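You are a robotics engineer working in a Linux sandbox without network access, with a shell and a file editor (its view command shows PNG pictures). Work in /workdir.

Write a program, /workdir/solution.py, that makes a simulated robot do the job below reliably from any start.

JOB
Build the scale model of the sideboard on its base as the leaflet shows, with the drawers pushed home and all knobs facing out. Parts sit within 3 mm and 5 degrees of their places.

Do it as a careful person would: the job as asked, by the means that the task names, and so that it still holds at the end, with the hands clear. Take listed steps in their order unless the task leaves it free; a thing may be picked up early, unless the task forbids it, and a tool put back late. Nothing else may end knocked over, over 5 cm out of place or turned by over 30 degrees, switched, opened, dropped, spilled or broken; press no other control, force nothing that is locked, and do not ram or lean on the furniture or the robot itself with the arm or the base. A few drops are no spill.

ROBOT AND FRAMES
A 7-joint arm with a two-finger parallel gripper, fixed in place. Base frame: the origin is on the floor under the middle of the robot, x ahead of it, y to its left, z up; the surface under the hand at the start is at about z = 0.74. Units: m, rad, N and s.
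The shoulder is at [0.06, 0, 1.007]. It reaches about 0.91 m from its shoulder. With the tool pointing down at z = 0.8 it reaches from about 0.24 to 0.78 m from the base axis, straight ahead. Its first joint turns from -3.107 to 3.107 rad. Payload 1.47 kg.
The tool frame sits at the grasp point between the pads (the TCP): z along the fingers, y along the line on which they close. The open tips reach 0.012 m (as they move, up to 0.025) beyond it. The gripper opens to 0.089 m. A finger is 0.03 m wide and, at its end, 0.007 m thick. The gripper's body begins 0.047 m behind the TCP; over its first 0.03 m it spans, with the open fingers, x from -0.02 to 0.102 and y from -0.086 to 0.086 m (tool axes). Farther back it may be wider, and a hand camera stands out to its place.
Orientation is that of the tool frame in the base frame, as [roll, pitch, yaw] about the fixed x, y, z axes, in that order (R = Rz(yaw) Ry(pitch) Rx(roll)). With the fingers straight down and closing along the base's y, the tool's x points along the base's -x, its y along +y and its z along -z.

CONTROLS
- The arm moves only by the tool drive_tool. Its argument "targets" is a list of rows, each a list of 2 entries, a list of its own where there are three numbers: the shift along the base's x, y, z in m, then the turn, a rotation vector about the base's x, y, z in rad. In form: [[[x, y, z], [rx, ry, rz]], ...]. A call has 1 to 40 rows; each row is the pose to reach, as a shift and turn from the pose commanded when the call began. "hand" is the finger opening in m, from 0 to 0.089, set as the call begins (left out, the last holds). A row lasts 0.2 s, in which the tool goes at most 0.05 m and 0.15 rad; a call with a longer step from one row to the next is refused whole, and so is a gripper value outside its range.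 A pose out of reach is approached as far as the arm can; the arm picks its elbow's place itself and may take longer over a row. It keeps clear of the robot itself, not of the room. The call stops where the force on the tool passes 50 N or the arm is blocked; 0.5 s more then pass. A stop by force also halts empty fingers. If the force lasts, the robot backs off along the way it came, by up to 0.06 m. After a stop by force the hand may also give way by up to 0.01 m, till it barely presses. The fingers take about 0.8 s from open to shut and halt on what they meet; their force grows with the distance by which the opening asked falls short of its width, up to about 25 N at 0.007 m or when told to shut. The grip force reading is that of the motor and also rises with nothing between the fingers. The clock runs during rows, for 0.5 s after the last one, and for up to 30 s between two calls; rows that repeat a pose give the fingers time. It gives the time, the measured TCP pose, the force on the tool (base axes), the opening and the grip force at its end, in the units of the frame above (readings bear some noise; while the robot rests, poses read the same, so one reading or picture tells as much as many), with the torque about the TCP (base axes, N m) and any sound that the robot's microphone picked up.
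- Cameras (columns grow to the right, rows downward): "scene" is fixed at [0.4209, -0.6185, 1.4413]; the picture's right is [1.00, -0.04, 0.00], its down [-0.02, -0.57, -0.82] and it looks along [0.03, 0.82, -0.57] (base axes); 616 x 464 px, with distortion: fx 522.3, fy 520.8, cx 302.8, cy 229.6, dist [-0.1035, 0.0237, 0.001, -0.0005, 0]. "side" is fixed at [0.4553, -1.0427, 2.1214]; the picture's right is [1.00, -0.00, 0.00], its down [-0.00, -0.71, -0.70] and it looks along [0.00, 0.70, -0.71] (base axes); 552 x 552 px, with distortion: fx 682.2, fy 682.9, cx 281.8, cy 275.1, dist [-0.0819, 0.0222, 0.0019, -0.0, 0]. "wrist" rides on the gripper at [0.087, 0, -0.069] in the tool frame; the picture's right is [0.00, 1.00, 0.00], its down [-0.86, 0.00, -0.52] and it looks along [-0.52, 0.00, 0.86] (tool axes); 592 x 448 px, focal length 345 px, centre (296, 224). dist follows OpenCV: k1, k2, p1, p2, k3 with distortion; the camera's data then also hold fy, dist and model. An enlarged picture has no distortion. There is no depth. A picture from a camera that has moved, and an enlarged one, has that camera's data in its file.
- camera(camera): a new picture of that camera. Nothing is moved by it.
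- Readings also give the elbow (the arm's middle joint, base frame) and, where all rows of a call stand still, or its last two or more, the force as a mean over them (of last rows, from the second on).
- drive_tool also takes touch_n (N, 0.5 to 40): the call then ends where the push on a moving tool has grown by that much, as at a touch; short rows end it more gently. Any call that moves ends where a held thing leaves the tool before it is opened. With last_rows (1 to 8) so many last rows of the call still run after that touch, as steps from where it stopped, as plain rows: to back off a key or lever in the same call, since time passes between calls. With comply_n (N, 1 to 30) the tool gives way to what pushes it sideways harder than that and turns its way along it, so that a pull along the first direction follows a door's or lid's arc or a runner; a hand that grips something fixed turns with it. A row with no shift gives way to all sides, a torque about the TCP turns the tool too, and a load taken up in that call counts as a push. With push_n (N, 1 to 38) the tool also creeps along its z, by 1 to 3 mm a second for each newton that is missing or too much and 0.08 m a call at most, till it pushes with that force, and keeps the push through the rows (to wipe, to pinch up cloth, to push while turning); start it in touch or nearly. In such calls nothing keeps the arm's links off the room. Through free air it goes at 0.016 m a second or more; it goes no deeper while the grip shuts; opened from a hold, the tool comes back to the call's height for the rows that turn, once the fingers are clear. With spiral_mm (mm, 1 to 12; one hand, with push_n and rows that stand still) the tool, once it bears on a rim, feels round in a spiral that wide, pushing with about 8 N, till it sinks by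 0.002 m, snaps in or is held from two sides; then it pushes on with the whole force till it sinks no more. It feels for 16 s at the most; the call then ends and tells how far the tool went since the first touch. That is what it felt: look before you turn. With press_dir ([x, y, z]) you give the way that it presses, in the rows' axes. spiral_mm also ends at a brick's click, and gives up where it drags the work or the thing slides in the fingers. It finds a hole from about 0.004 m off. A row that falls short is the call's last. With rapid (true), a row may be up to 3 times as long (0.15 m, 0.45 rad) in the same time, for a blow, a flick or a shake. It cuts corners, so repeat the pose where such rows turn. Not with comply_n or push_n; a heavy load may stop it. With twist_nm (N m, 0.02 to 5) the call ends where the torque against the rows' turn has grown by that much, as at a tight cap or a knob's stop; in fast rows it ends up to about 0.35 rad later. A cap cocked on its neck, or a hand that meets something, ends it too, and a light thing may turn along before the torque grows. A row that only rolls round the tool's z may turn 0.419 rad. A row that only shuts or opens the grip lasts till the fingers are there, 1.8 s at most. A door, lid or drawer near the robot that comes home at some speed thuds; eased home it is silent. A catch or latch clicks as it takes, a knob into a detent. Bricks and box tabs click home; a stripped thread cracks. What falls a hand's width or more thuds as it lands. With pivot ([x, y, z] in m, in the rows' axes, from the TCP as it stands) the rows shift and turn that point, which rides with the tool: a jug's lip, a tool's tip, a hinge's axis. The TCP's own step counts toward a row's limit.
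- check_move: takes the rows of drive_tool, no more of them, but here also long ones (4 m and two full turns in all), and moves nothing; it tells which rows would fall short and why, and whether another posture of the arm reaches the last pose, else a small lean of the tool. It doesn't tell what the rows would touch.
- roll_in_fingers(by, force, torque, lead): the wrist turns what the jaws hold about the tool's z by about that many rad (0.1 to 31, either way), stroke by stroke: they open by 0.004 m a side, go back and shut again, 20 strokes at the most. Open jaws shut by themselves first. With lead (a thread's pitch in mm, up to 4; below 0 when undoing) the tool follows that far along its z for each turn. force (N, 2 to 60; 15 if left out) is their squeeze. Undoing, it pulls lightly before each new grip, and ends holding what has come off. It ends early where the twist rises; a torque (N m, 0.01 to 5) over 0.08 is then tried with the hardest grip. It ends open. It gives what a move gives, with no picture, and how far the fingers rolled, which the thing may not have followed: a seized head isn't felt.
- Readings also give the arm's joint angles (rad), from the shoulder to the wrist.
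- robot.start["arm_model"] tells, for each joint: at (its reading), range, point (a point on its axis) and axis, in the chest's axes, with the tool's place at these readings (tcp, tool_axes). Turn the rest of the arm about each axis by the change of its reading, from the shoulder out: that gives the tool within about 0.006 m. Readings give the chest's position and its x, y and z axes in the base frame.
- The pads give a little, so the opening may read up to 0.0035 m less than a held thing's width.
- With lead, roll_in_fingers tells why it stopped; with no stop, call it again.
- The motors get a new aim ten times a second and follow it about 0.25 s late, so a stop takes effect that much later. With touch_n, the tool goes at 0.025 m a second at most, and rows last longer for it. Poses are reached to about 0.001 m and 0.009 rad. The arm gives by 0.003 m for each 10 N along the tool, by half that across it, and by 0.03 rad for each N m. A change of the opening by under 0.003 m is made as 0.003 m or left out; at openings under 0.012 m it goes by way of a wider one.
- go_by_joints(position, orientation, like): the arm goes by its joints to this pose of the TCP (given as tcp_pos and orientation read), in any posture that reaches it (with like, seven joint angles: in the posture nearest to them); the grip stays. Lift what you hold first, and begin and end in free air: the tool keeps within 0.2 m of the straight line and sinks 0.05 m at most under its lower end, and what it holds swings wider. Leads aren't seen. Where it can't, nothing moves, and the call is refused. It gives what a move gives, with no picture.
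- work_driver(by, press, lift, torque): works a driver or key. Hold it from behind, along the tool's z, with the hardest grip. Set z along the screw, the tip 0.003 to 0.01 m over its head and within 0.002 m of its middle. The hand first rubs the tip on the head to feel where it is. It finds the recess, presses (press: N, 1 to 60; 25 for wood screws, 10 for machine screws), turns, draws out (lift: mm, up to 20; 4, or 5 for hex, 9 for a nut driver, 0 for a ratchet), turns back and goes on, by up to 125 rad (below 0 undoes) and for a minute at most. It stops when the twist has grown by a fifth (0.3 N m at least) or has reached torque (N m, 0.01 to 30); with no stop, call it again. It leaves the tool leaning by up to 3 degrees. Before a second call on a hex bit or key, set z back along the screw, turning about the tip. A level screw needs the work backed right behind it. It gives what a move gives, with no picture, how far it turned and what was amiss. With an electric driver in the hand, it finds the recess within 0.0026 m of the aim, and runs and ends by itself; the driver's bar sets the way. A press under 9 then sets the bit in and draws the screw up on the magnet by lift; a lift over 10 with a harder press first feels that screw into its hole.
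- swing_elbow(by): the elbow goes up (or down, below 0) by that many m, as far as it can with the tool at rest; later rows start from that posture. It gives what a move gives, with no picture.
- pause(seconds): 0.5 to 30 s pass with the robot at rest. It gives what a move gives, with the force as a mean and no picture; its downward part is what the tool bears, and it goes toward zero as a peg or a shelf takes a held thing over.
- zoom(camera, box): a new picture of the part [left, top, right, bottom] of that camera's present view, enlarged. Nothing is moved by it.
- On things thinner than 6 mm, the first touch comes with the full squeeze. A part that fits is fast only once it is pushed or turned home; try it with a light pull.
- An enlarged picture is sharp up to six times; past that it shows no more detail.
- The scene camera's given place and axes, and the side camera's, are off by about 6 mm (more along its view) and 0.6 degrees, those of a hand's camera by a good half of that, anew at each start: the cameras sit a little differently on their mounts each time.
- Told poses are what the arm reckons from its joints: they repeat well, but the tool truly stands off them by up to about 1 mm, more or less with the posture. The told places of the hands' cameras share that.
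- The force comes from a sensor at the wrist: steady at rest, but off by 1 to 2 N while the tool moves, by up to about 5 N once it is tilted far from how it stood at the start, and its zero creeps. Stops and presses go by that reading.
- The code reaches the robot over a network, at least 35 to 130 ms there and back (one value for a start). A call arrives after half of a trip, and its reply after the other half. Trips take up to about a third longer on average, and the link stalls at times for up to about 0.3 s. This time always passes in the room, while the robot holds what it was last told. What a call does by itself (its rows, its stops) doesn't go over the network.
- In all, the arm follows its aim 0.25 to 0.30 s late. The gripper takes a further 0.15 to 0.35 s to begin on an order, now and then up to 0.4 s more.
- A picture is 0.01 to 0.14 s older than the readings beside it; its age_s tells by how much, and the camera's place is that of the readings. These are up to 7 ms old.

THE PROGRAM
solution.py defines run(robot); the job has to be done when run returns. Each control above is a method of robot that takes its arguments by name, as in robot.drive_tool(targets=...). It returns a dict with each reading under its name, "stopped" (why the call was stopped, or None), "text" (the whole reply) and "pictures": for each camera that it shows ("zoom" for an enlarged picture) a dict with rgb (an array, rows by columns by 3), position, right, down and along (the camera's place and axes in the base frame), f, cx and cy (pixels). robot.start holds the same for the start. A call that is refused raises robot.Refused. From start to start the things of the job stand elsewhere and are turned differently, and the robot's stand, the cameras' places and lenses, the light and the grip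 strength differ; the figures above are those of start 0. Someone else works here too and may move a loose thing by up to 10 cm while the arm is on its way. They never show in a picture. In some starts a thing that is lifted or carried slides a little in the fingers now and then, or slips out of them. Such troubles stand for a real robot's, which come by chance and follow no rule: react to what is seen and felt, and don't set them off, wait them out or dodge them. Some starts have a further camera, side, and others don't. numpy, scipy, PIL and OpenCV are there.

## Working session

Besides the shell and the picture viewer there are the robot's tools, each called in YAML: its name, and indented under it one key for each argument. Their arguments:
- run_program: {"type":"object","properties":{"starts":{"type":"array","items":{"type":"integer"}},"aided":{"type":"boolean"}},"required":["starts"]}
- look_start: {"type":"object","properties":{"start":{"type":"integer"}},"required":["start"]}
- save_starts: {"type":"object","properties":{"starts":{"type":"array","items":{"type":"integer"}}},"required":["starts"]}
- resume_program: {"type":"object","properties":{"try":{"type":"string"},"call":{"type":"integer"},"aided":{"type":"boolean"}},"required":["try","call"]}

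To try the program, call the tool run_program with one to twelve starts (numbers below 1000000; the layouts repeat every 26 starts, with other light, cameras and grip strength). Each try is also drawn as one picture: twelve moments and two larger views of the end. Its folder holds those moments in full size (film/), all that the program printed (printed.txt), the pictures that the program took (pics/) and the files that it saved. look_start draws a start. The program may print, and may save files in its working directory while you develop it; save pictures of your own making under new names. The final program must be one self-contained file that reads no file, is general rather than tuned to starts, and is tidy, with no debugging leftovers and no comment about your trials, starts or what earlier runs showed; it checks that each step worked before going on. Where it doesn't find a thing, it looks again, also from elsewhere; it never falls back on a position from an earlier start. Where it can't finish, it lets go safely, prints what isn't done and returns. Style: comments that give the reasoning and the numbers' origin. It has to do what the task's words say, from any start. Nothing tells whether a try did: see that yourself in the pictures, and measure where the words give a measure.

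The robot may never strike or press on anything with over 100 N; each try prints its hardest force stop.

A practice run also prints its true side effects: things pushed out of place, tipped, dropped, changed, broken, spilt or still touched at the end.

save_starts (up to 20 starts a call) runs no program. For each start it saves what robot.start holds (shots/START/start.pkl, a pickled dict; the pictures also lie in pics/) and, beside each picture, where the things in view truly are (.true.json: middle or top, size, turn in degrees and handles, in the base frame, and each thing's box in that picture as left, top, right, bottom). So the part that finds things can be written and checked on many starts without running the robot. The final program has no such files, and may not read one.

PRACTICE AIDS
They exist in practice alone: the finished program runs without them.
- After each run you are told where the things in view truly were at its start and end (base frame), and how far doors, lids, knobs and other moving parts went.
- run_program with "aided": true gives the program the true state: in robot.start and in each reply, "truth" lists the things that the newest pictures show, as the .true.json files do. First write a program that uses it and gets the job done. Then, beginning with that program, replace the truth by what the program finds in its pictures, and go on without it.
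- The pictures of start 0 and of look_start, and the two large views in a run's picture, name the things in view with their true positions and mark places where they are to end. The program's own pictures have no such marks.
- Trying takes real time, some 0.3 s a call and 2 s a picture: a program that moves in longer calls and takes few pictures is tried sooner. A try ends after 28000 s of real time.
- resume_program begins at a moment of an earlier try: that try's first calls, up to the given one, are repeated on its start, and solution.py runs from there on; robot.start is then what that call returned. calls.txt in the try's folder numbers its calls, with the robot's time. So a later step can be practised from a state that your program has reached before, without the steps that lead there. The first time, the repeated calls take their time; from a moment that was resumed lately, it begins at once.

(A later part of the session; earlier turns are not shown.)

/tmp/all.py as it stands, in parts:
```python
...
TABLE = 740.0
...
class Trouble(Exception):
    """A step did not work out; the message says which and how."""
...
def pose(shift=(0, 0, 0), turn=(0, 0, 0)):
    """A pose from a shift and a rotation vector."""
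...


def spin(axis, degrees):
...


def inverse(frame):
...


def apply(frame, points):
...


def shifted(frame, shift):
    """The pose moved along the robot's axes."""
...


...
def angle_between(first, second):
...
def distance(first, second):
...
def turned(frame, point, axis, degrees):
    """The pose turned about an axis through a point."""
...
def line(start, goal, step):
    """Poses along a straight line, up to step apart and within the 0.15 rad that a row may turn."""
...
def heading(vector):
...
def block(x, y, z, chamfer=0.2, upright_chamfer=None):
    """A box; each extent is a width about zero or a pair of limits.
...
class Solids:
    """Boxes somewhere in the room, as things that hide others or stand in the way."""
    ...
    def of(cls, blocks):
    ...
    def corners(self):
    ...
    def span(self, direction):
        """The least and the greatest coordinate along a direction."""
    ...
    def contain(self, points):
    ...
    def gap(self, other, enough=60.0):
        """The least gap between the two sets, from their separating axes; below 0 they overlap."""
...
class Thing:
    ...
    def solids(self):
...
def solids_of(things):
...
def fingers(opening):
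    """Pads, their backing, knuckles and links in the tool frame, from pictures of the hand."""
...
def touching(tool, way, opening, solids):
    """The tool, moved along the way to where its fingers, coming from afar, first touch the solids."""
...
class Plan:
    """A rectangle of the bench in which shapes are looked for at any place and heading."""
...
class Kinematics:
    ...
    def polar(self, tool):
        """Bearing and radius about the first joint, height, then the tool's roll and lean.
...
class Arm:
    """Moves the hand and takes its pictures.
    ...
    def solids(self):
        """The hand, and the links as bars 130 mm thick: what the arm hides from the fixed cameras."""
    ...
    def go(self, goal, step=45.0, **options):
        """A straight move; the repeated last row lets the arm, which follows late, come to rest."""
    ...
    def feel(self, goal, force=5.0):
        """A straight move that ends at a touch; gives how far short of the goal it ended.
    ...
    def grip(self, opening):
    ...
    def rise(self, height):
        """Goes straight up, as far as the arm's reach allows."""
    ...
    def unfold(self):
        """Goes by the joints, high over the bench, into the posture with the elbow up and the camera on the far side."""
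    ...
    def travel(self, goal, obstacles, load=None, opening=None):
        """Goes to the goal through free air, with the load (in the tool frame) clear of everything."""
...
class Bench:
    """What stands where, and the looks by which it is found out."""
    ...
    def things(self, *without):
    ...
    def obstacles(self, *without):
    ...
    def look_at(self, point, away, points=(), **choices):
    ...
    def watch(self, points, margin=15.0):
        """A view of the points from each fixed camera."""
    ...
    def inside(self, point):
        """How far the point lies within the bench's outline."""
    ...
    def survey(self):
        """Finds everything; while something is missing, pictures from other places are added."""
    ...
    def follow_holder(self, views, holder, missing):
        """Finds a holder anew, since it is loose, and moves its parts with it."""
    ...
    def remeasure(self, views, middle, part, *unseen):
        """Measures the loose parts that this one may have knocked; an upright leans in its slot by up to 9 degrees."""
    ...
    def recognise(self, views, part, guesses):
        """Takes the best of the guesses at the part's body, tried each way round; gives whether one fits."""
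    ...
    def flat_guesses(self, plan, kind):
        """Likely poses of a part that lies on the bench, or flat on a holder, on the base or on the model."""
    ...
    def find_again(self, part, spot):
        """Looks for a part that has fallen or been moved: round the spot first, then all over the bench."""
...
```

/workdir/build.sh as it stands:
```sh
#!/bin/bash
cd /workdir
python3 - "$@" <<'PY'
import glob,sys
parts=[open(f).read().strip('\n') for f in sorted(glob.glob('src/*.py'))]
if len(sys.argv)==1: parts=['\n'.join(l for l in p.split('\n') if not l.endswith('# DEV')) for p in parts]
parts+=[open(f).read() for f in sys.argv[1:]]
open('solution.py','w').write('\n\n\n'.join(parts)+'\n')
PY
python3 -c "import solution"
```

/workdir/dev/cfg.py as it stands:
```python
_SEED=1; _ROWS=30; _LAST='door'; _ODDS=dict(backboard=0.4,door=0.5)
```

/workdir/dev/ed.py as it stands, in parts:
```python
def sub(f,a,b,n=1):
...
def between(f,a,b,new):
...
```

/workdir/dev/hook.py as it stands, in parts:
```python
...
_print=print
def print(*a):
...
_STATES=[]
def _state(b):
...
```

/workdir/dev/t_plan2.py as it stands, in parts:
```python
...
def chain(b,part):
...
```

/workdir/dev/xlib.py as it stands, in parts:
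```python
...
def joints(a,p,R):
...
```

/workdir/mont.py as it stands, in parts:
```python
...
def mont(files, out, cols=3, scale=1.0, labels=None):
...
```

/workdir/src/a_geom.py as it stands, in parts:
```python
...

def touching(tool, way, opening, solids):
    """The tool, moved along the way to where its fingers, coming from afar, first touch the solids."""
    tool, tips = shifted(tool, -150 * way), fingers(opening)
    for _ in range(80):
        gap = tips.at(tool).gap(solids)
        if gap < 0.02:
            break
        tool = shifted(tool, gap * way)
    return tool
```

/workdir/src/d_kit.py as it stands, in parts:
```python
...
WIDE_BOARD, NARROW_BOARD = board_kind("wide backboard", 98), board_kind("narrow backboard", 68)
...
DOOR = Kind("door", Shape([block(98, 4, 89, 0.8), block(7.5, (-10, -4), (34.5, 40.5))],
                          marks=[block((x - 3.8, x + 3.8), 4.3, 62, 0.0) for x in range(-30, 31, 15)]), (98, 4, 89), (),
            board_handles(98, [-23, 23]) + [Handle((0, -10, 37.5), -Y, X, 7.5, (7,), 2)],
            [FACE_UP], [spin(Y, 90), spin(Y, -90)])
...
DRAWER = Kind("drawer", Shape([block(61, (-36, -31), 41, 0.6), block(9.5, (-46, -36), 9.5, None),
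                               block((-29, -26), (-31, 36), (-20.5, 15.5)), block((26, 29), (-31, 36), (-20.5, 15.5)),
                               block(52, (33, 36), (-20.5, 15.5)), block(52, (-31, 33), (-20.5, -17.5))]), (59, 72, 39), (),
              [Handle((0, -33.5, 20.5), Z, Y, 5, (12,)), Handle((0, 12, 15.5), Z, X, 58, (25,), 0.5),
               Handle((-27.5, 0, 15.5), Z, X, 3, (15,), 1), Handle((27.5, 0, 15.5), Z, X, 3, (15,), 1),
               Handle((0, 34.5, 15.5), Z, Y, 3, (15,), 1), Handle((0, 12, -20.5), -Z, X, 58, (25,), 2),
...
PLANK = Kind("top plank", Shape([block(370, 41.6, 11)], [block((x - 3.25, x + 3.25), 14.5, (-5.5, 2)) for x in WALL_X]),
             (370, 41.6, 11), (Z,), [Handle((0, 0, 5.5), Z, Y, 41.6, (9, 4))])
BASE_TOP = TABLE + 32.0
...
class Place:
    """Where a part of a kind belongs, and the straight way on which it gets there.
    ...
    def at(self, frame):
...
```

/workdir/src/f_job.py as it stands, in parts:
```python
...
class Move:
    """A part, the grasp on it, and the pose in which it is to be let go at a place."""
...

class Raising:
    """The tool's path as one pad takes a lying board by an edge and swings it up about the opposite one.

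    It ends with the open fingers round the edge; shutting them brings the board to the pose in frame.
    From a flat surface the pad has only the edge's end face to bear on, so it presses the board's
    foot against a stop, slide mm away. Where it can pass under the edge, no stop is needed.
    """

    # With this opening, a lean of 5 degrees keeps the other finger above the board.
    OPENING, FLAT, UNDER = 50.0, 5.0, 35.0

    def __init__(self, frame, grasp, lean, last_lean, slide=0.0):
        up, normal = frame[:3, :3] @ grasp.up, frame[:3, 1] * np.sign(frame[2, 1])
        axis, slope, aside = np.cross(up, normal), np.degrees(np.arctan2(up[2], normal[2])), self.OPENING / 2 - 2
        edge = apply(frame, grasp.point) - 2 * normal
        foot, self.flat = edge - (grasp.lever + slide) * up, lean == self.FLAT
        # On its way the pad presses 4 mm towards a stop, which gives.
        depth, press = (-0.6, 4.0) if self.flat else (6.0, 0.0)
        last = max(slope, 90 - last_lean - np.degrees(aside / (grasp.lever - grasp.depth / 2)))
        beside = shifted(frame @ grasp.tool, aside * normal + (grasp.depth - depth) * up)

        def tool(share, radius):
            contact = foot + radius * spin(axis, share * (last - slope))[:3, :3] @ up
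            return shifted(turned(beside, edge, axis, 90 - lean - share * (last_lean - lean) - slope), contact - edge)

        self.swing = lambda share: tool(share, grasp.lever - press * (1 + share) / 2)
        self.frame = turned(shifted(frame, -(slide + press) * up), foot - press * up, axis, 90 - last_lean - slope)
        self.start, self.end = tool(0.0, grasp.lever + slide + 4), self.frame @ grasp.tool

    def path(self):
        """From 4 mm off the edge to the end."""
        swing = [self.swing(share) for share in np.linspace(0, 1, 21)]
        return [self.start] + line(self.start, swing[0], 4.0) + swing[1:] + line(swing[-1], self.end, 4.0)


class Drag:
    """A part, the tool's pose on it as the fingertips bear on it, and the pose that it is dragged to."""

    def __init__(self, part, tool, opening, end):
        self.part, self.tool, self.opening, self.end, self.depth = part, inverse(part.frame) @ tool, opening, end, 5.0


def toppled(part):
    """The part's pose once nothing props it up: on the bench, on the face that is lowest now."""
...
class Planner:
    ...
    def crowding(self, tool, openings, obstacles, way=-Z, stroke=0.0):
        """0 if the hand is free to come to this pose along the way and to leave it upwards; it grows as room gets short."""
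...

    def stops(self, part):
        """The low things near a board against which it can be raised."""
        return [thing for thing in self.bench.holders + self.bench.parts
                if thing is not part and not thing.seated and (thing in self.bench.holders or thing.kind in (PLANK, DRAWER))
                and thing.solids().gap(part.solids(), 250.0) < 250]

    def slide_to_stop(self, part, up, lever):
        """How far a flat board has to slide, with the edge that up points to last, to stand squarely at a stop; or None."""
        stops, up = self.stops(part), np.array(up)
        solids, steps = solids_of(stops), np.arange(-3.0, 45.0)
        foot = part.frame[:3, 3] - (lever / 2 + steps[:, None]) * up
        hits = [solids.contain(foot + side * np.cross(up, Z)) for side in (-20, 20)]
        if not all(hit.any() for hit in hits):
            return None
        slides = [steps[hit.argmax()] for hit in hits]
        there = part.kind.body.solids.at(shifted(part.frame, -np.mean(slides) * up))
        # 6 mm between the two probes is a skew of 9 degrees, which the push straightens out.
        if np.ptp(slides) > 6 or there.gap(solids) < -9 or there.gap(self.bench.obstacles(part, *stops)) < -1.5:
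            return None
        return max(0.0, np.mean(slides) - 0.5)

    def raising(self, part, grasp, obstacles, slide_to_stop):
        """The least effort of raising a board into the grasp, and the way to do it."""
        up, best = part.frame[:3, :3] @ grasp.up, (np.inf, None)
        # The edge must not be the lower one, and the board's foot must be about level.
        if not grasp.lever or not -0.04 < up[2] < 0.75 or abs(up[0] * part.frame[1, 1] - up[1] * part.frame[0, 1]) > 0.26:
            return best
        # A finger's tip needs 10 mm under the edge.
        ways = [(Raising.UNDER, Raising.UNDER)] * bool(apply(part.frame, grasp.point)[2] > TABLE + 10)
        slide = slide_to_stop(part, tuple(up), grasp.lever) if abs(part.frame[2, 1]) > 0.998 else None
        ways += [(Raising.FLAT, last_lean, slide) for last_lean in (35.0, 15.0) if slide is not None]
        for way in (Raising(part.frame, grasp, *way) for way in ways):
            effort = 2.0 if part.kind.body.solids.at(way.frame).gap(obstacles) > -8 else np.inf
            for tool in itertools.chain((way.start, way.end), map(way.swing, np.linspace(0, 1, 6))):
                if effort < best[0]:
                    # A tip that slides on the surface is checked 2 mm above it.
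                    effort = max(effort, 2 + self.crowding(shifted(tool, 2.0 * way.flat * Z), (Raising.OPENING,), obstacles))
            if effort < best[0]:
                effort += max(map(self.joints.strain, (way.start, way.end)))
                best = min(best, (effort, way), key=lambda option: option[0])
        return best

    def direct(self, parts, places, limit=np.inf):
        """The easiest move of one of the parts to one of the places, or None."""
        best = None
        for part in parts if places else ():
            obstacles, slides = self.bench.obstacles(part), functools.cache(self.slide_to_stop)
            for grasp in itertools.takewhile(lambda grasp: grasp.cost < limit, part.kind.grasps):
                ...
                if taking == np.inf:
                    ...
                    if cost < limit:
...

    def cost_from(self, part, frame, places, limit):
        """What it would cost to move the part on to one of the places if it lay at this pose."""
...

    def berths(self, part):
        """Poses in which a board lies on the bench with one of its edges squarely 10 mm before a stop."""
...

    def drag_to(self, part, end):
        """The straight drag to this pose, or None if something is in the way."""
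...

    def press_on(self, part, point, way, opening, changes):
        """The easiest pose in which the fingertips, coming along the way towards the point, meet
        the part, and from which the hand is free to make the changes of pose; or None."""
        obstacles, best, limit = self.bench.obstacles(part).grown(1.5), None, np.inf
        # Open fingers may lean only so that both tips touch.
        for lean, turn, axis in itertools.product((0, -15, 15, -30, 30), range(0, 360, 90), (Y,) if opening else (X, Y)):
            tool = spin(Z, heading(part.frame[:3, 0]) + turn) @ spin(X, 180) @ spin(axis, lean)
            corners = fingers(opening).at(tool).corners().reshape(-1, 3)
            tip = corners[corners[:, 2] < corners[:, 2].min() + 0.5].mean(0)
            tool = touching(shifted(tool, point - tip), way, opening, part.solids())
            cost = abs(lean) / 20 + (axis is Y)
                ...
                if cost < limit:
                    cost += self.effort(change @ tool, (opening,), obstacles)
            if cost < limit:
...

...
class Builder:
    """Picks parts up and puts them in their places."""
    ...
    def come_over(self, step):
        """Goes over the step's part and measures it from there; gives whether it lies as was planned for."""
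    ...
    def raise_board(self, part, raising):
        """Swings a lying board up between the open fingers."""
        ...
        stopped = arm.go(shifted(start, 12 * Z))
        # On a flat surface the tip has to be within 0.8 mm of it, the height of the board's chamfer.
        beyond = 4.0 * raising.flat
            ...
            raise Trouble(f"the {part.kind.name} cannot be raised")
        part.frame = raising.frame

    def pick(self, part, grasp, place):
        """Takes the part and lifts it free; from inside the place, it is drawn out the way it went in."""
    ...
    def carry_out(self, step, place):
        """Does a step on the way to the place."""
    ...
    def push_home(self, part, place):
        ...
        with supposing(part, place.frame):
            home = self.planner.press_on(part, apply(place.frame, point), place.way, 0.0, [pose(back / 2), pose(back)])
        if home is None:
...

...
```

```bash
cd /workdir && cp -r src /tmp/src_v5 && cat dev/ed.py && cat > /tmp/e.py <<'E'
from dev.ed import *
between(F,'class Raising:','class Drag:','''class Raising:
    """The tool's path as it swings a lying board up about the edge opposite to a grasp's.

    It ends with the open fingers round the edge; shutting them brings the board to the pose in frame.
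    Where there is room under the edge, the lower pad lifts it. On the bench there is only the edge's
    end face to bear on: the leading fingertip pushes the board against a stop, slide mm away, lifts it
    by friction till it is nearly upright, and lets it fall back onto the other pad.
    """

    OPENING = 25.0

    def __init__(self, frame, grasp, lean, slide=None):
        up, normal = frame[:3, :3] @ grasp.up, frame[:3, 1] * np.sign(frame[2, 1])
        axis, slope = np.cross(up, normal), np.degrees(np.arctan2(up[2], normal[2]))
        edge, length, half = apply(frame, grasp.point) - 2 * normal, grasp.lever, self.OPENING / 2
        # The stop is loose. It is pushed along by 3 mm, which covers the error of its place.
        self.flat = slide is not None
        push = -(slide + 3) * np.cross(Z, axis) / np.linalg.norm(axis[:2]) if self.flat else 0 * Z
        foot = edge - length * up + push

        def tool(angle, radius, tilt, across, depth):
            """The pose that has this point of the fingers at this angle and radius from the foot."""
            beside = shifted(frame @ grasp.tool, (grasp.depth - depth) * up - (across + 2) * normal)
            contact = foot + radius * spin(axis, angle - slope)[:3, :3] @ up
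            return shifted(turned(beside, edge, axis, 90 - tilt - slope), contact - edge)

        if self.flat:
            # The radius shrinks to keep up the pressure; leaning 45 degrees puts the other tip 7 mm inside it.
            keys = [(slope, length, -3, half + 7, 0), (80, length - 2, 10, half + 7, 0), (80, length - 1, 45, half + 7, 0),
                    (75, length + 2, 45, half, 0)]
        else:
            last = 90 - lean - np.degrees((half - 2) / (length - grasp.depth / 2))
            keys = [(slope, length, lean, -half, 10), (max(slope, last), length, lean, -half, 10)]
        self.frame = turned(shifted(frame, push), foot, axis, 90 - lean - slope)
        self.end = self.frame @ grasp.tool
        self.start = shifted(tool(*keys[0]), 4 * up * (1, 1, 0) - push)
        self.keys, self.tool = np.array(keys, float), tool

    def path(self, step):
        """From 4 mm off the edge to the end, in steps of about so many mm, or twice as many degrees."""
        path = [self.start] + line(self.start, self.tool(*self.keys[0]), 2 * step)
        for first, second in itertools.pairwise(self.keys):
            count = int(np.abs(second - first).max() / step) + 2
            path += [self.tool(*key) for key in np.linspace(first, second, count)]
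        return path + line(path[-1], self.end, step)


''')
between(F,'    def stops(self, part):','    def direct(self','''    def slide_to_stop(self, part, up, lever):
        """How far a board on the bench slides, with the edge that up points to last, till it meets something.

        Also the cost of that as a stop: the lighter it is, the less pressure it gives, and a fixed one will not do.
        """
        back = np.array([*up[:2], 0]) / np.linalg.norm(up[:2])
        side, middle = np.cross(back, Z), np.r_[part.frame[:2, 3], TABLE + 2.5]
        steps, offsets = np.arange(-3.0, 200.0), np.ptp(part.solids().span(side)) * np.linspace(-0.49, 0.49, 25)
        probes = (middle - (lever / 2 + steps)[:, None, None] * back + offsets[:, None] * side).reshape(-1, 3)
        slide, cost = np.inf, np.inf
        for thing in self.bench.things(part):
            hit = thing.solids().gap(part.solids(), 200.0) < 200 and thing.solids().contain(probes)
            if np.any(hit) and steps[hit.argmax() // len(offsets)] < slide:
                slide = steps[hit.argmax() // len(offsets)]
                cost = 0 if thing in self.bench.holders else {PLANK: 1, DRAWER: 3}.get(getattr(thing, "kind", None), np.inf)
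        return max(0.0, slide), cost + slide / 60

    def raising(self, part, grasp, obstacles, slide_to_stop):
        """The least effort of raising a board into the grasp, and the way to do it."""
        up, best = part.frame[:3, :3] @ grasp.up, (np.inf, None)
        # The edge must not be the lower one, and the board's foot must be about level.
        if not grasp.lever or not -0.12 < up[2] < 0.75 or abs(up[0] * part.frame[1, 1] - up[1] * part.frame[0, 1]) > 0.26:
            return best
        # A finger's tip needs 12 mm under the edge. Leaning less than 45 degrees, it would push the board away.
        ways = [(2.0, lean) for lean in (55, 45) if apply(part.frame, grasp.point)[2] > TABLE + 14]
        if part.solids().span(Z)[1] < TABLE + 18 and part.solids().span(Z)[0] < TABLE + 2:
            slide, cost = slide_to_stop(part, tuple(up), grasp.lever)
            ways += [(2.0 + cost, 25, slide)] * bool(cost < np.inf)
        for cost, *way in ways:
            way = Raising(part.frame, grasp, *way)
            effort = 0.0 if part.kind.body.solids.at(way.frame).gap(obstacles) > -9 else np.inf
            for tool in itertools.chain((way.start, way.end), way.path(20.0)):
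                if cost + effort < best[0]:
                    # A tip that slides on the bench is checked 2 mm above it.
                    effort = max(effort, self.crowding(shifted(tool, 2.0 * way.flat * Z), (Raising.OPENING,), obstacles))
            if cost + effort < best[0]:
                effort += max(map(self.joints.strain, (way.start, way.tool(*way.keys[-1]), way.end)))
                best = min(best, (cost + effort, way), key=lambda option: option[0])
        return best

''')
between(F,'    def berths(self, part):','    def press_on(self','''    def drag_to(self, part, shift):
        """The straight drag by this shift, or None if something is in the way."""
        others, end = solids_of(self.bench.things(part)), shifted(part.frame, shift)
        room = min(part.solids().gap(others) - 1.0, 4.0)
        free = part.shape.solids.at(shifted(toppled(part), shift)).gap(others) > 0 and self.bench.inside(end[:3, 3]) > 25
        if free and all(part.shape.solids.at(frame).gap(others, 5.0) > room for frame in line(part.frame, end, 10.0)):
            tool = self.press_on(part, part.frame[:3, 3], -Z, [pose(share * shift) for share in (0.25, 0.5, 0.75, 1)])
            return None if tool is None else Drag(part, tool, end)
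        return None

    def drag(self, part, places, limit):
        """The shortest drag to where the part can go straight to one of the places, or None."""
        ways = [(self.bench.base.frame @ spin(Z, angle))[:3, 0] for angle in range(-90, 270, 45)]
        for length, way in itertools.product((30, 45, 65, 90, 120, 160), ways):
            drag = self.drag_to(part, length * way)
            # It must also do if the part lags 10 mm behind the fingers.
            if drag and self.cost_from(part, shifted(toppled(part), (length - 10) * way), places, limit) < limit:
                return drag
        return None

''')
sub(F,'''    def press_on(self, part, point, way, opening, changes):
        """The easiest pose in which the fingertips''','''    def press_on(self, part, point, way, changes):
        """The easiest pose in which the shut fingertips''')
sub(F,'''        # Open fingers may lean only so that both tips touch.
        for lean, turn, axis in itertools.product((0, -15, 15, -30, 30), range(0, 360, 90), (Y,) if opening else (X, Y)):''','''        for lean, turn, axis in itertools.product((0, -15, 15, -30, 30), range(0, 360, 90), (X, Y)):''')
sub(F,'corners = fingers(opening).at(tool).corners().reshape(-1, 3)','corners = fingers(0.0).at(tool).corners().reshape(-1, 3)')
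sub(F,'way, opening, part.solids())','way, part.solids())')
sub(F,'self.effort(change @ tool, (opening,), obstacles)','self.effort(change @ tool, (0.0,), obstacles)')
sub(F,'place.way, 0.0, [pose(back / 2)','place.way, [pose(back / 2)')
sub(A,'def touching(tool, way, opening, solids):','def touching(tool, way, solids):')
sub(A,'to where its fingers, coming','to where its shut fingers, coming')
sub(A,'-150 * way), fingers(opening)','-150 * way), fingers(0.0)')
sub(F,'''    def __init__(self, part, tool, opening, end):
        self.part, self.tool, self.opening, self.end, self.depth = part, inverse(part.frame) @ tool, opening, end, 5.0''','''    opening, depth = 0.0, 5.0

    def __init__(self, part, tool, end):
        self.part, self.tool, self.end = part, inverse(part.frame) @ tool, end''')
between(F,'        # On a flat surface the tip has to be within','        part.frame = raising.frame','''        # The tip has to pass within 1 mm of the bench, so it feels for that first.
        beyond = 2.5 * raising.flat
        height = arm.feel(shifted(start, -beyond * Z), 3.0) - beyond
        if stopped or height > 2.0:
            raise Trouble(f"the fingers met something on their way to the {part.kind.name}")
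        if arm.follow([shifted(tool, (height + 0.4) * raising.flat * Z) for tool in raising.path(3.0)] + [raising.end]):
            raise Trouble(f"the {part.kind.name} cannot be raised")
''')
E
PYTHONPATH=. python3 /tmp/e.py
cat > dev/exp3.py <<'E'
# ---- dev: lays boards down and raises them again
def _run(robot):
    arm = Arm(robot); bench = Bench(arm); arm.unfold(); bench.survey(); b = Builder(arm, bench); P=b.planner
    rng=np.random.default_rng(int(abs(bench.base.frame[0,3]))+_SEED)
    far=Place(DOOR,pose((0,0,0)),-Z,10)
    def say(*a): _print(*a); print('SAY',*a)
    def take(part):
        obs=bench.obstacles(part); slides=functools.cache(P.slide_to_stop); best=(np.inf,None,None)
        for g in part.kind.grasps:
            if g.cost>best[0] or g.width!=4: continue
            e,r=P.effort(part.frame@g.tool,(g.width,g.opening),obs),None
            if e==np.inf: e,r=P.raising(part,g,obs,slides)
            if e+g.cost<best[0]: best=(e+g.cost,g,r)
        if best[1] is None: say('  no way'); return None
        c,g,r=best
        if not b.come_over(Move(part,g,far,None,0,r)): return take(part)
        if r:
            r=P.raising(part,g,bench.obstacles(part),P.slide_to_stop)[1]
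            if r is None: say('  gone'); return None
            s=P.slide_to_stop(part,part.frame[:3,:3]@g.up,g.lever)
            say('  raise flat',r.flat,'L',g.lever,'slide %.0f cost %.1f'%s,'c %.1f'%c,np.round(arm.joints.polar(r.start)),'call',robot.n,'pic',len(_VIEWS))
            follow=arm.follow
            def staged(path,**o):
                if len(path)<8 or o: return follow(path,**o)
                n=len(path); cuts=[0,n-43,n-30,n-21,n-9,n-5,n] if r.flat else [0,4,n-4,n]; f0=arm.force; fs=[]
                for i,j in zip(cuts,cuts[1:]):
                    if j>max(i,0):
                        s=follow(path[max(i,0):j]); fs.append(np.round(arm.force-f0,1).tolist())
                        if _PICS: bench.watch(np.r_[r.end[None,:3,3],r.frame[None,:3,3]-45*Z],55)
                        if s: return s
                print('   F',fs)
            arm.follow=staged
            try: b.raise_board(part,r)
            finally: arm.follow=follow
        b.pick(part,g,far)
        return True
    def lay(part,level):
        obs=bench.obstacles(part); things=solids_of(bench.things(part))
        held=b.held; up_p=b.grasp.up
        for _ in range(3000):
            spot=np.r_[bench.green[rng.integers(len(bench.green))],0]; yaw=rng.uniform(0,360); up=spin(Z,yaw)[:3,0]; z=TABLE
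            if level=='base': spot=apply(bench.base.frame,(rng.uniform(-120,120),rng.choice([-1,1])*22,0))*(1,1,0); z=BASE_TOP; up=bench.base.frame[:3,1]*np.sign((spot-bench.base.frame[:3,3])@bench.base.frame[:3,1])
            if level=='plank':
                pl=[p for p in bench.parts if p.kind is PLANK][rng.integers(2)]; up=pl.frame[:3,1]*rng.choice([-1,1]); spot=(apply(pl.frame,(rng.uniform(-150,150),0,0))-up*rng.uniform(15,40))*(1,1,0); up=spin(Z,rng.uniform(-20,20))[:3,:3]@up
            if not 330<np.linalg.norm(spot[:2]-(60,0))<690 or bench.inside(spot)<70: continue
            flat=Solids.of([block(112,112,(z+1+11*(level=='plank'),z+30))]).at(pose(spot)@spin(Z,heading(up)))
            if flat.gap(things)<0: continue
            L=abs(part.kind.size@up_p); d=spin(np.cross(Z,up),35)[:3,:3]@Z; foot=spot-up*L/2+(z+3)*Z
            for sgn in rng.permutation([-1,1]):
                n=np.cross(d,np.cross(Z,up))*sgn
                F=np.eye(4); F[:3,:3]=np.c_[d,n,np.cross(d,n)]@np.c_[up_p,Y,np.cross(up_p,Y)].T; F[:3,3]=foot+d*L/2
                t=F@inverse(held)
                if P.effort(t,(4,40),obs)<1 and P.effort(shifted(t,40*d),(40,),obs)<1 and part.shape.solids.at(F).gap(things)>1: break
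            else: continue
            arm.travel(shifted(t,40*Z),obs,part.shape.solids.at(held)); arm.go(t,10); arm.grip(24); arm.go(shifted(arm.aim,35*d),10); arm.go(shifted(arm.aim,40*Z)); b.part=None
            part.frame=turned(F,foot,np.cross(Z,up),55); part.frame[2,3]=z+2
            return True
        return False
    def see(part):
        mid=np.r_[part.frame[:2,3],TABLE+30]
        vs=[bench.look_at(mid,280,rolls=(r,0),slants=(15,0,31)) for r in (60,-60)]+bench.watch(mid,120)
        for h in bench.holders:
            if np.linalg.norm(h.frame[:3,3]-mid)<200: bench.follow_holder(vs,h,part)
        bench.remeasure(vs,mid,part,part)
        if not bench.recognise(vs,part,bench.flat_guesses(Plan(vs,pose(mid),(-160,160),(-160,160)),part.kind)): bench.find_again(part,mid)
        _STATES.append(_state(bench))
        say(part.kind.name[:6],part.frame[:3,3].round(),'tilt %.0f'%np.degrees(np.arccos(abs(part.frame[2,1]))),'face',round(part.frame[2,1]),'state',len(_STATES)-1)
    for kind,levels in _TRIALS:
        kind=globals()[kind]
        part=[p for p in bench.parts if p.kind is kind and not p.strayed][0]
        try:
            take(part)
            for level in levels:
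                if not lay(part,level): say('cannot lay',level); continue
                see(part); part.strayed=True
                for k in range(3):
                    try:
                        if take(part): say('  OK w %.1f'%arm.opening); break
                        way=spin(Z,rng.uniform(0,360))[:3,0]
                        d=next(filter(None,(P.drag_to(part,50*spin(Z,a)[:3,:3]@way) for a in range(0,360,30))),None)
                        if d is None: break
                        b.come_over(d); p0=part.frame; b.carry_out(d,far); see(part); say('  drag wanted',(d.end-p0)[:2,3].round(),'got',(part.frame-p0)[:2,3].round())
                    except Trouble as t:
                        say('  FAIL',t); b.part=None; arm.go(shifted(arm.aim,50*Z),15); see(part)
                if not b.part: break
            if b.part:
                b.origin=Place(kind,pose((0,0,0)),-Z,18); lay(part,'bench'); see(part)
        except Trouble as t: say('ABORT',t); b.part=None; arm.rise(TABLE+250)
E
echo "_SEED=1; _PICS=1; _TRIALS=[('WIDE_BOARD',['bench','bench','base']),('NARROW_BOARD',['bench','plank'])]" > dev/cfg.py; ./build.sh dev/hook.py dev/cfg.py dev/exp3.py; dev/py -c "import dev.lib" && echo ok
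```

```text
def sub(f,a,b,n=1):
    s=open(f).read(); assert s.count(a)>=1,(f,a); open(f,'w').write(s.replace(a,b,n))
def between(f,a,b,new):
    s=open(f).read(); i=s.index(a); j=s.index(b,i) if b else len(s); open(f,'w').write(s[:i]+new+s[j:])
A,B,C,D,E_,F=['src/'+n+'.py' for n in ('a_geom','b_vision','c_arm','d_kit','e_bench','f_job')]
ok
```

```bash
cd /workdir && cat > /tmp/t.py <<'E'
from dev.lib import *
ims=[]
for kind,lever,flat in ((WIDE_BOARD,89,True),(NARROW_BOARD,68,True),(WIDE_BOARD,89,False)):
    F=pose((0,0,TABLE+2+(0 if flat else 30)))@spin(X,-90)
    g=[g for g in kind.grasps if g.lever==lever][0]
    up=F[:3,:3]@g.up
    r=Raising(F,g,25,10) if flat else Raising(F,g,45)
    P=r.path(3.0); print(len(P),max(distance(a,b) for a,b in zip(P,P[1:])),max(angle_between(a,b) for a,b in zip(P,P[1:])),min(fingers(25).at(t).span(Z)[0] for t in P)-TABLE)
    im=np.full((500,600,3),255,np.uint8)
    px=lambda p:(np.c_[250+3*(p@up),470-3*(p[:,2]-TABLE)]).astype(np.int32)
    def box(S,c):
        for cs in S.corners(): cv2.polylines(im,[cv2.convexHull(px(cs))],True,c,1)
    box(kind.shape.solids.at(F),(0,0,0)); box(kind.shape.solids.at(r.frame),(0,0,0))
    for t,c in zip([r.start]+[r.tool(*k) for k in r.keys[1:]]+[r.end],((255,0,0),(0,160,0),(0,0,255),(200,0,200),(0,160,160))):
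        f=fingers(25); box(Solids(f.axes[[0,1,5,6]],f.centres[[0,1,5,6]],f.halves[[0,1,5,6]]).at(t),c)
    foot=apply(r.frame,g.point-lever*g.up)[None]; cv2.circle(im,tuple(px(foot)[0].tolist()),3*lever,(180,180,180),1)
    ims.append(im)
mont(ims,'v/a.png',3,1.0)
E
dev/py /tmp/t.py
```

```text
54 5.666666666666671 4.000000000000007 -0.5273572812841394
54 5.666666666666671 4.000000000000001 -0.5273572812841394
18 4.489016291930869 1.1107117138422566e-14 17.60577506517052
```

View /workdir/v/a.png

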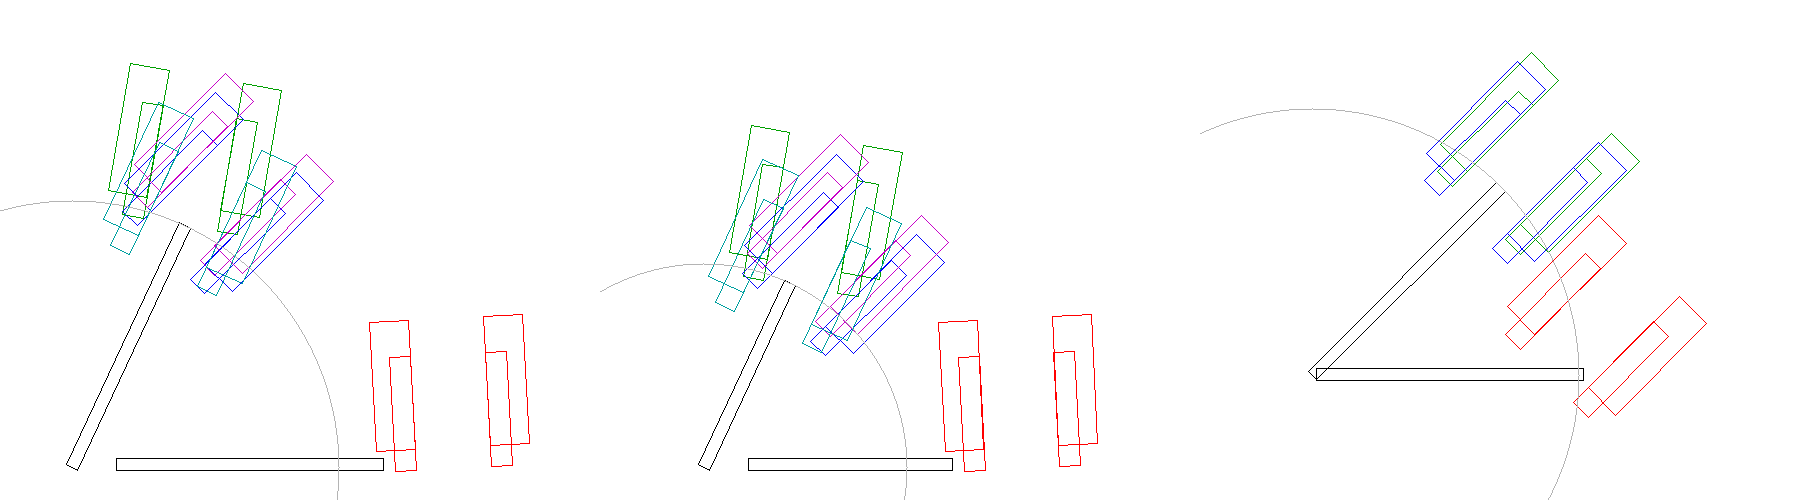

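```bash
cd /workdir && cat > /tmp/e.py <<'E'
from dev.ed import *
sub(F,'4 * up * (1, 1, 0) - push)','(4 if self.flat else 12) * up * (1, 1, 0) - push)')
sub(F,'From 4 mm off the edge to the end, in steps of about so many mm, or twice as many degrees.','From beside the edge to the end, in steps of about so many mm or degrees.')
E
PYTHONPATH=. python3 /tmp/e.py; ./build.sh dev/hook.py dev/cfg.py dev/exp3.py
```

```text
(no output)
```

run_program:
  starts: [35,64]

```text
start 35: the program ran to its end; ended at 799 s after 311 calls; force stops 0; side effects: press knob tipped; press knob was pushed out of place; picture: runs/031_start35/film.png
truly, at the start (base frame, m): model end middle [0.036, 0.49, 0.8], turned -39.0 degrees; model divider middle [0.001, 0.519, 0.8], turned -39.0 degrees; model divider middle [0.072, 0.461, 0.8], turned -39.0 degrees; model divider middle [0.143, 0.402, 0.8], turned -39.0 degrees; model end middle [0.108, 0.431, 0.8], turned 141.0 degrees; wide model shelf middle [0.097, 0.589, 0.761], turned -43.0 degrees; wide model backboard middle [0.608, 0.067, 0.793], turned -71.0 degrees; narrow model shelf middle [0.177, 0.514, 0.761], turned -43.0 degrees; narrow model backboard middle [0.536, 0.043, 0.793], turned -71.0 degrees; narrow model shelf middle [0.243, 0.584, 0.761], turned -43.0 degrees; narrow model backboard middle [0.572, 0.055, 0.793], turned -71.0 degrees; wide model shelf middle [0.163, 0.659, 0.761], turned -43.0 degrees; wide model backboard middle [0.644, 0.079, 0.793], turned -71.0 degrees; model drawer middle [0.706, -0.098, 0.76], turned -48.0 degrees; model drawer middle [0.724, 0.215, 0.76], turned 132.0 degrees; model drawer middle [0.842, 0.064, 0.76], turned -154.0 degrees
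truly, at the end (base frame, m): model end middle [0.036, 0.49, 0.8], turned -39.0 degrees; model divider middle [0.001, 0.519, 0.8], turned -39.0 degrees; model divider middle [0.072, 0.461, 0.8], turned -39.0 degrees; model divider middle [0.143, 0.402, 0.8], turned -39.0 degrees; model end middle [0.108, 0.431, 0.8], turned 141.0 degrees; wide model shelf middle [0.097, 0.589, 0.761], turned -43.0 degrees; wide model backboard middle [0.608, 0.067, 0.793], turned -71.0 degrees; narrow model shelf middle [0.177, 0.514, 0.761], turned -43.0 degrees; narrow model backboard middle [0.536, 0.043, 0.793], turned -71.0 degrees; narrow model shelf middle [0.243, 0.584, 0.761], turned -43.0 degrees; narrow model backboard middle [0.021, 0.675, 0.742], turned 67.0 degrees; wide model shelf middle [0.163, 0.659, 0.761], turned -43.0 degrees; wide model backboard middle [-0.078, 0.696, 0.758], turned 168.0 degrees; model drawer middle [0.706, -0.098, 0.76], turned -48.0 degrees; model drawer middle [0.724, 0.215, 0.76], turned 132.0 degrees; model drawer middle [0.842, 0.064, 0.76], turned -154.0 degrees
ABORT the wide backboard is lost
narrow [ 24. 674. 743.] tilt 1 face 1 state 0
  raise flat True L 89 slide 6 cost 0.1 c 3.3 [ 98. 704. 769. -32.  -7. -17.] call 264 pic 129
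  FAIL the fingers met something on their way to the narrow backboard
narrow [ 23. 674. 743.] tilt 1 face 1 state 1
  raise flat True L 89 slide 6 cost 0.1 c 3.4 [ 98. 704. 769. -32.  -7. -17.] call 275 pic 134
  FAIL the fingers met something on their way to the narrow backboard
narrow [ 23. 674. 743.] tilt 1 face 1 state 2
  raise flat True L 89 slide 6 cost 0.1 c 3.4 [ 98. 703. 768. -31.  -7. -18.] call 302 pic 149
  FAIL the fingers met something on their way to the narrow backboard
narrow [ 24. 674. 743.] tilt 2 face 1 state 3
end t=798 cpu=339

start 64: the program ran to its end; ended at 470 s after 244 calls; force stops 0; side effects: none; picture: runs/031_start64/film.png
truly, at the start (base frame, m): model end middle [0.122, 0.581, 0.8], turned -50.0 degrees; model divider middle [0.093, 0.616, 0.8], turned -50.0 degrees; model divider middle [0.152, 0.545, 0.8], turned -50.0 degrees; model divider middle [0.211, 0.475, 0.8], turned -50.0 degrees; model end middle [0.182, 0.51, 0.8], turned 130.0 degrees; wide model shelf middle [0.231, 0.617, 0.761], turned -45.0 degrees; wide model backboard middle [0.738, 0.161, 0.793], turned -33.0 degrees; narrow model shelf middle [0.308, 0.54, 0.761], turned -45.0 degrees; narrow model backboard middle [0.696, 0.098, 0.793], turned -33.0 degrees; narrow model shelf middle [0.376, 0.607, 0.761], turned -45.0 degrees; narrow model backboard middle [0.717, 0.13, 0.793], turned -33.0 degrees; wide model shelf middle [0.299, 0.684, 0.761], turned -45.0 degrees; wide model backboard middle [0.759, 0.193, 0.793], turned -33.0 degrees; model drawer middle [0.749, -0.089, 0.76], turned -56.0 degrees; model drawer middle [0.849, 0.022, 0.76], turned -153.0 degrees; model drawer middle [0.911, 0.199, 0.76], turned 22.0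 degrees
truly, at the end (base frame, m): model end middle [0.118, 0.582, 0.8], turned -49.0 degrees; model divider middle [0.085, 0.621, 0.8], turned -49.0 degrees; model divider middle [0.146, 0.549, 0.8], turned -49.0 degrees; model divider middle [0.206, 0.48, 0.8], turned -49.0 degrees; model end middle [0.179, 0.511, 0.8], turned 131.0 degrees; wide model shelf middle [0.231, 0.617, 0.761], turned -45.0 degrees; wide model backboard middle [0.446, 0.296, 0.742], turned 134.0 degrees; narrow model shelf middle [0.308, 0.54, 0.761], turned -45.0 degrees; narrow model backboard middle [0.025, 0.675, 0.757], turned 44.0 degrees; narrow model shelf middle [0.376, 0.607, 0.761], turned -45.0 degrees; narrow model backboard middle [0.723, 0.126, 0.793], turned -34.0 degrees; wide model shelf middle [0.299, 0.684, 0.761], turned -45.0 degrees; wide model backboard middle [0.765, 0.19, 0.793], turned -34.0 degrees; model drawer middle [0.749, -0.089, 0.76], turned -56.0 degrees; model drawer middle [0.849, 0.022, 0.76], turned -153.0 degrees; model drawer middle [0.911, 0.199, 0.76], turned 22.0 degrees
wide b [581. 164. 743.] tilt 1 face 1 state 0
  raise flat True L 89 slide 31 cost 0.5 c 2.9 [ 23. 507. 766.  32.   2.   2.] call 73 pic 35
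  OK w 4.2
wide b [547. 187. 742.] tilt 0 face 1 state 1
  raise flat True L 98 slide 66 cost 1.1 c 5.3 [ 29. 495. 766.  18.   3.   1.] call 108 pic 52
  OK w 4.2
cannot lay base
wide b [446. 295. 742.] tilt 0 face 1 state 2
narrow [349. 377. 742.] tilt 0 face 1 state 3
  raise flat True L 68 slide 108 cost 1.8 c 6.8 [ 46. 475. 767.   1.  -3.   8.] call 161 pic 74
  FAIL the fingers did not close on the narrow backboard
narrow [285. 433. 743.] tilt 1 face 1 state 4
  raise flat True L 68 slide 20 cost 0.3 c 4.6 [ 56. 483. 766.  -2.  -3.  -0.] call 193 pic 91
  OK w 4.2
cannot lay plank
narrow [ 24. 674. 757.] tilt 25 face -1 state 5
end t=470 cpu=146
```

```bash
cd /workdir; ls; wc -l src/*.py; ls runs | tail -8
```

```text
build.sh
dev
log.txt
mont.py
pics
runs
shots
solution.py
src
start0
v
   261 src/a_geom.py
   384 src/b_vision.py
   286 src/c_arm.py
   227 src/d_kit.py
   348 src/e_bench.py
   667 src/f_job.py
  2173 total
030_start53
030_start54
030_start55
030_start57
030_start58
030_start59
031_start35
031_start64
```

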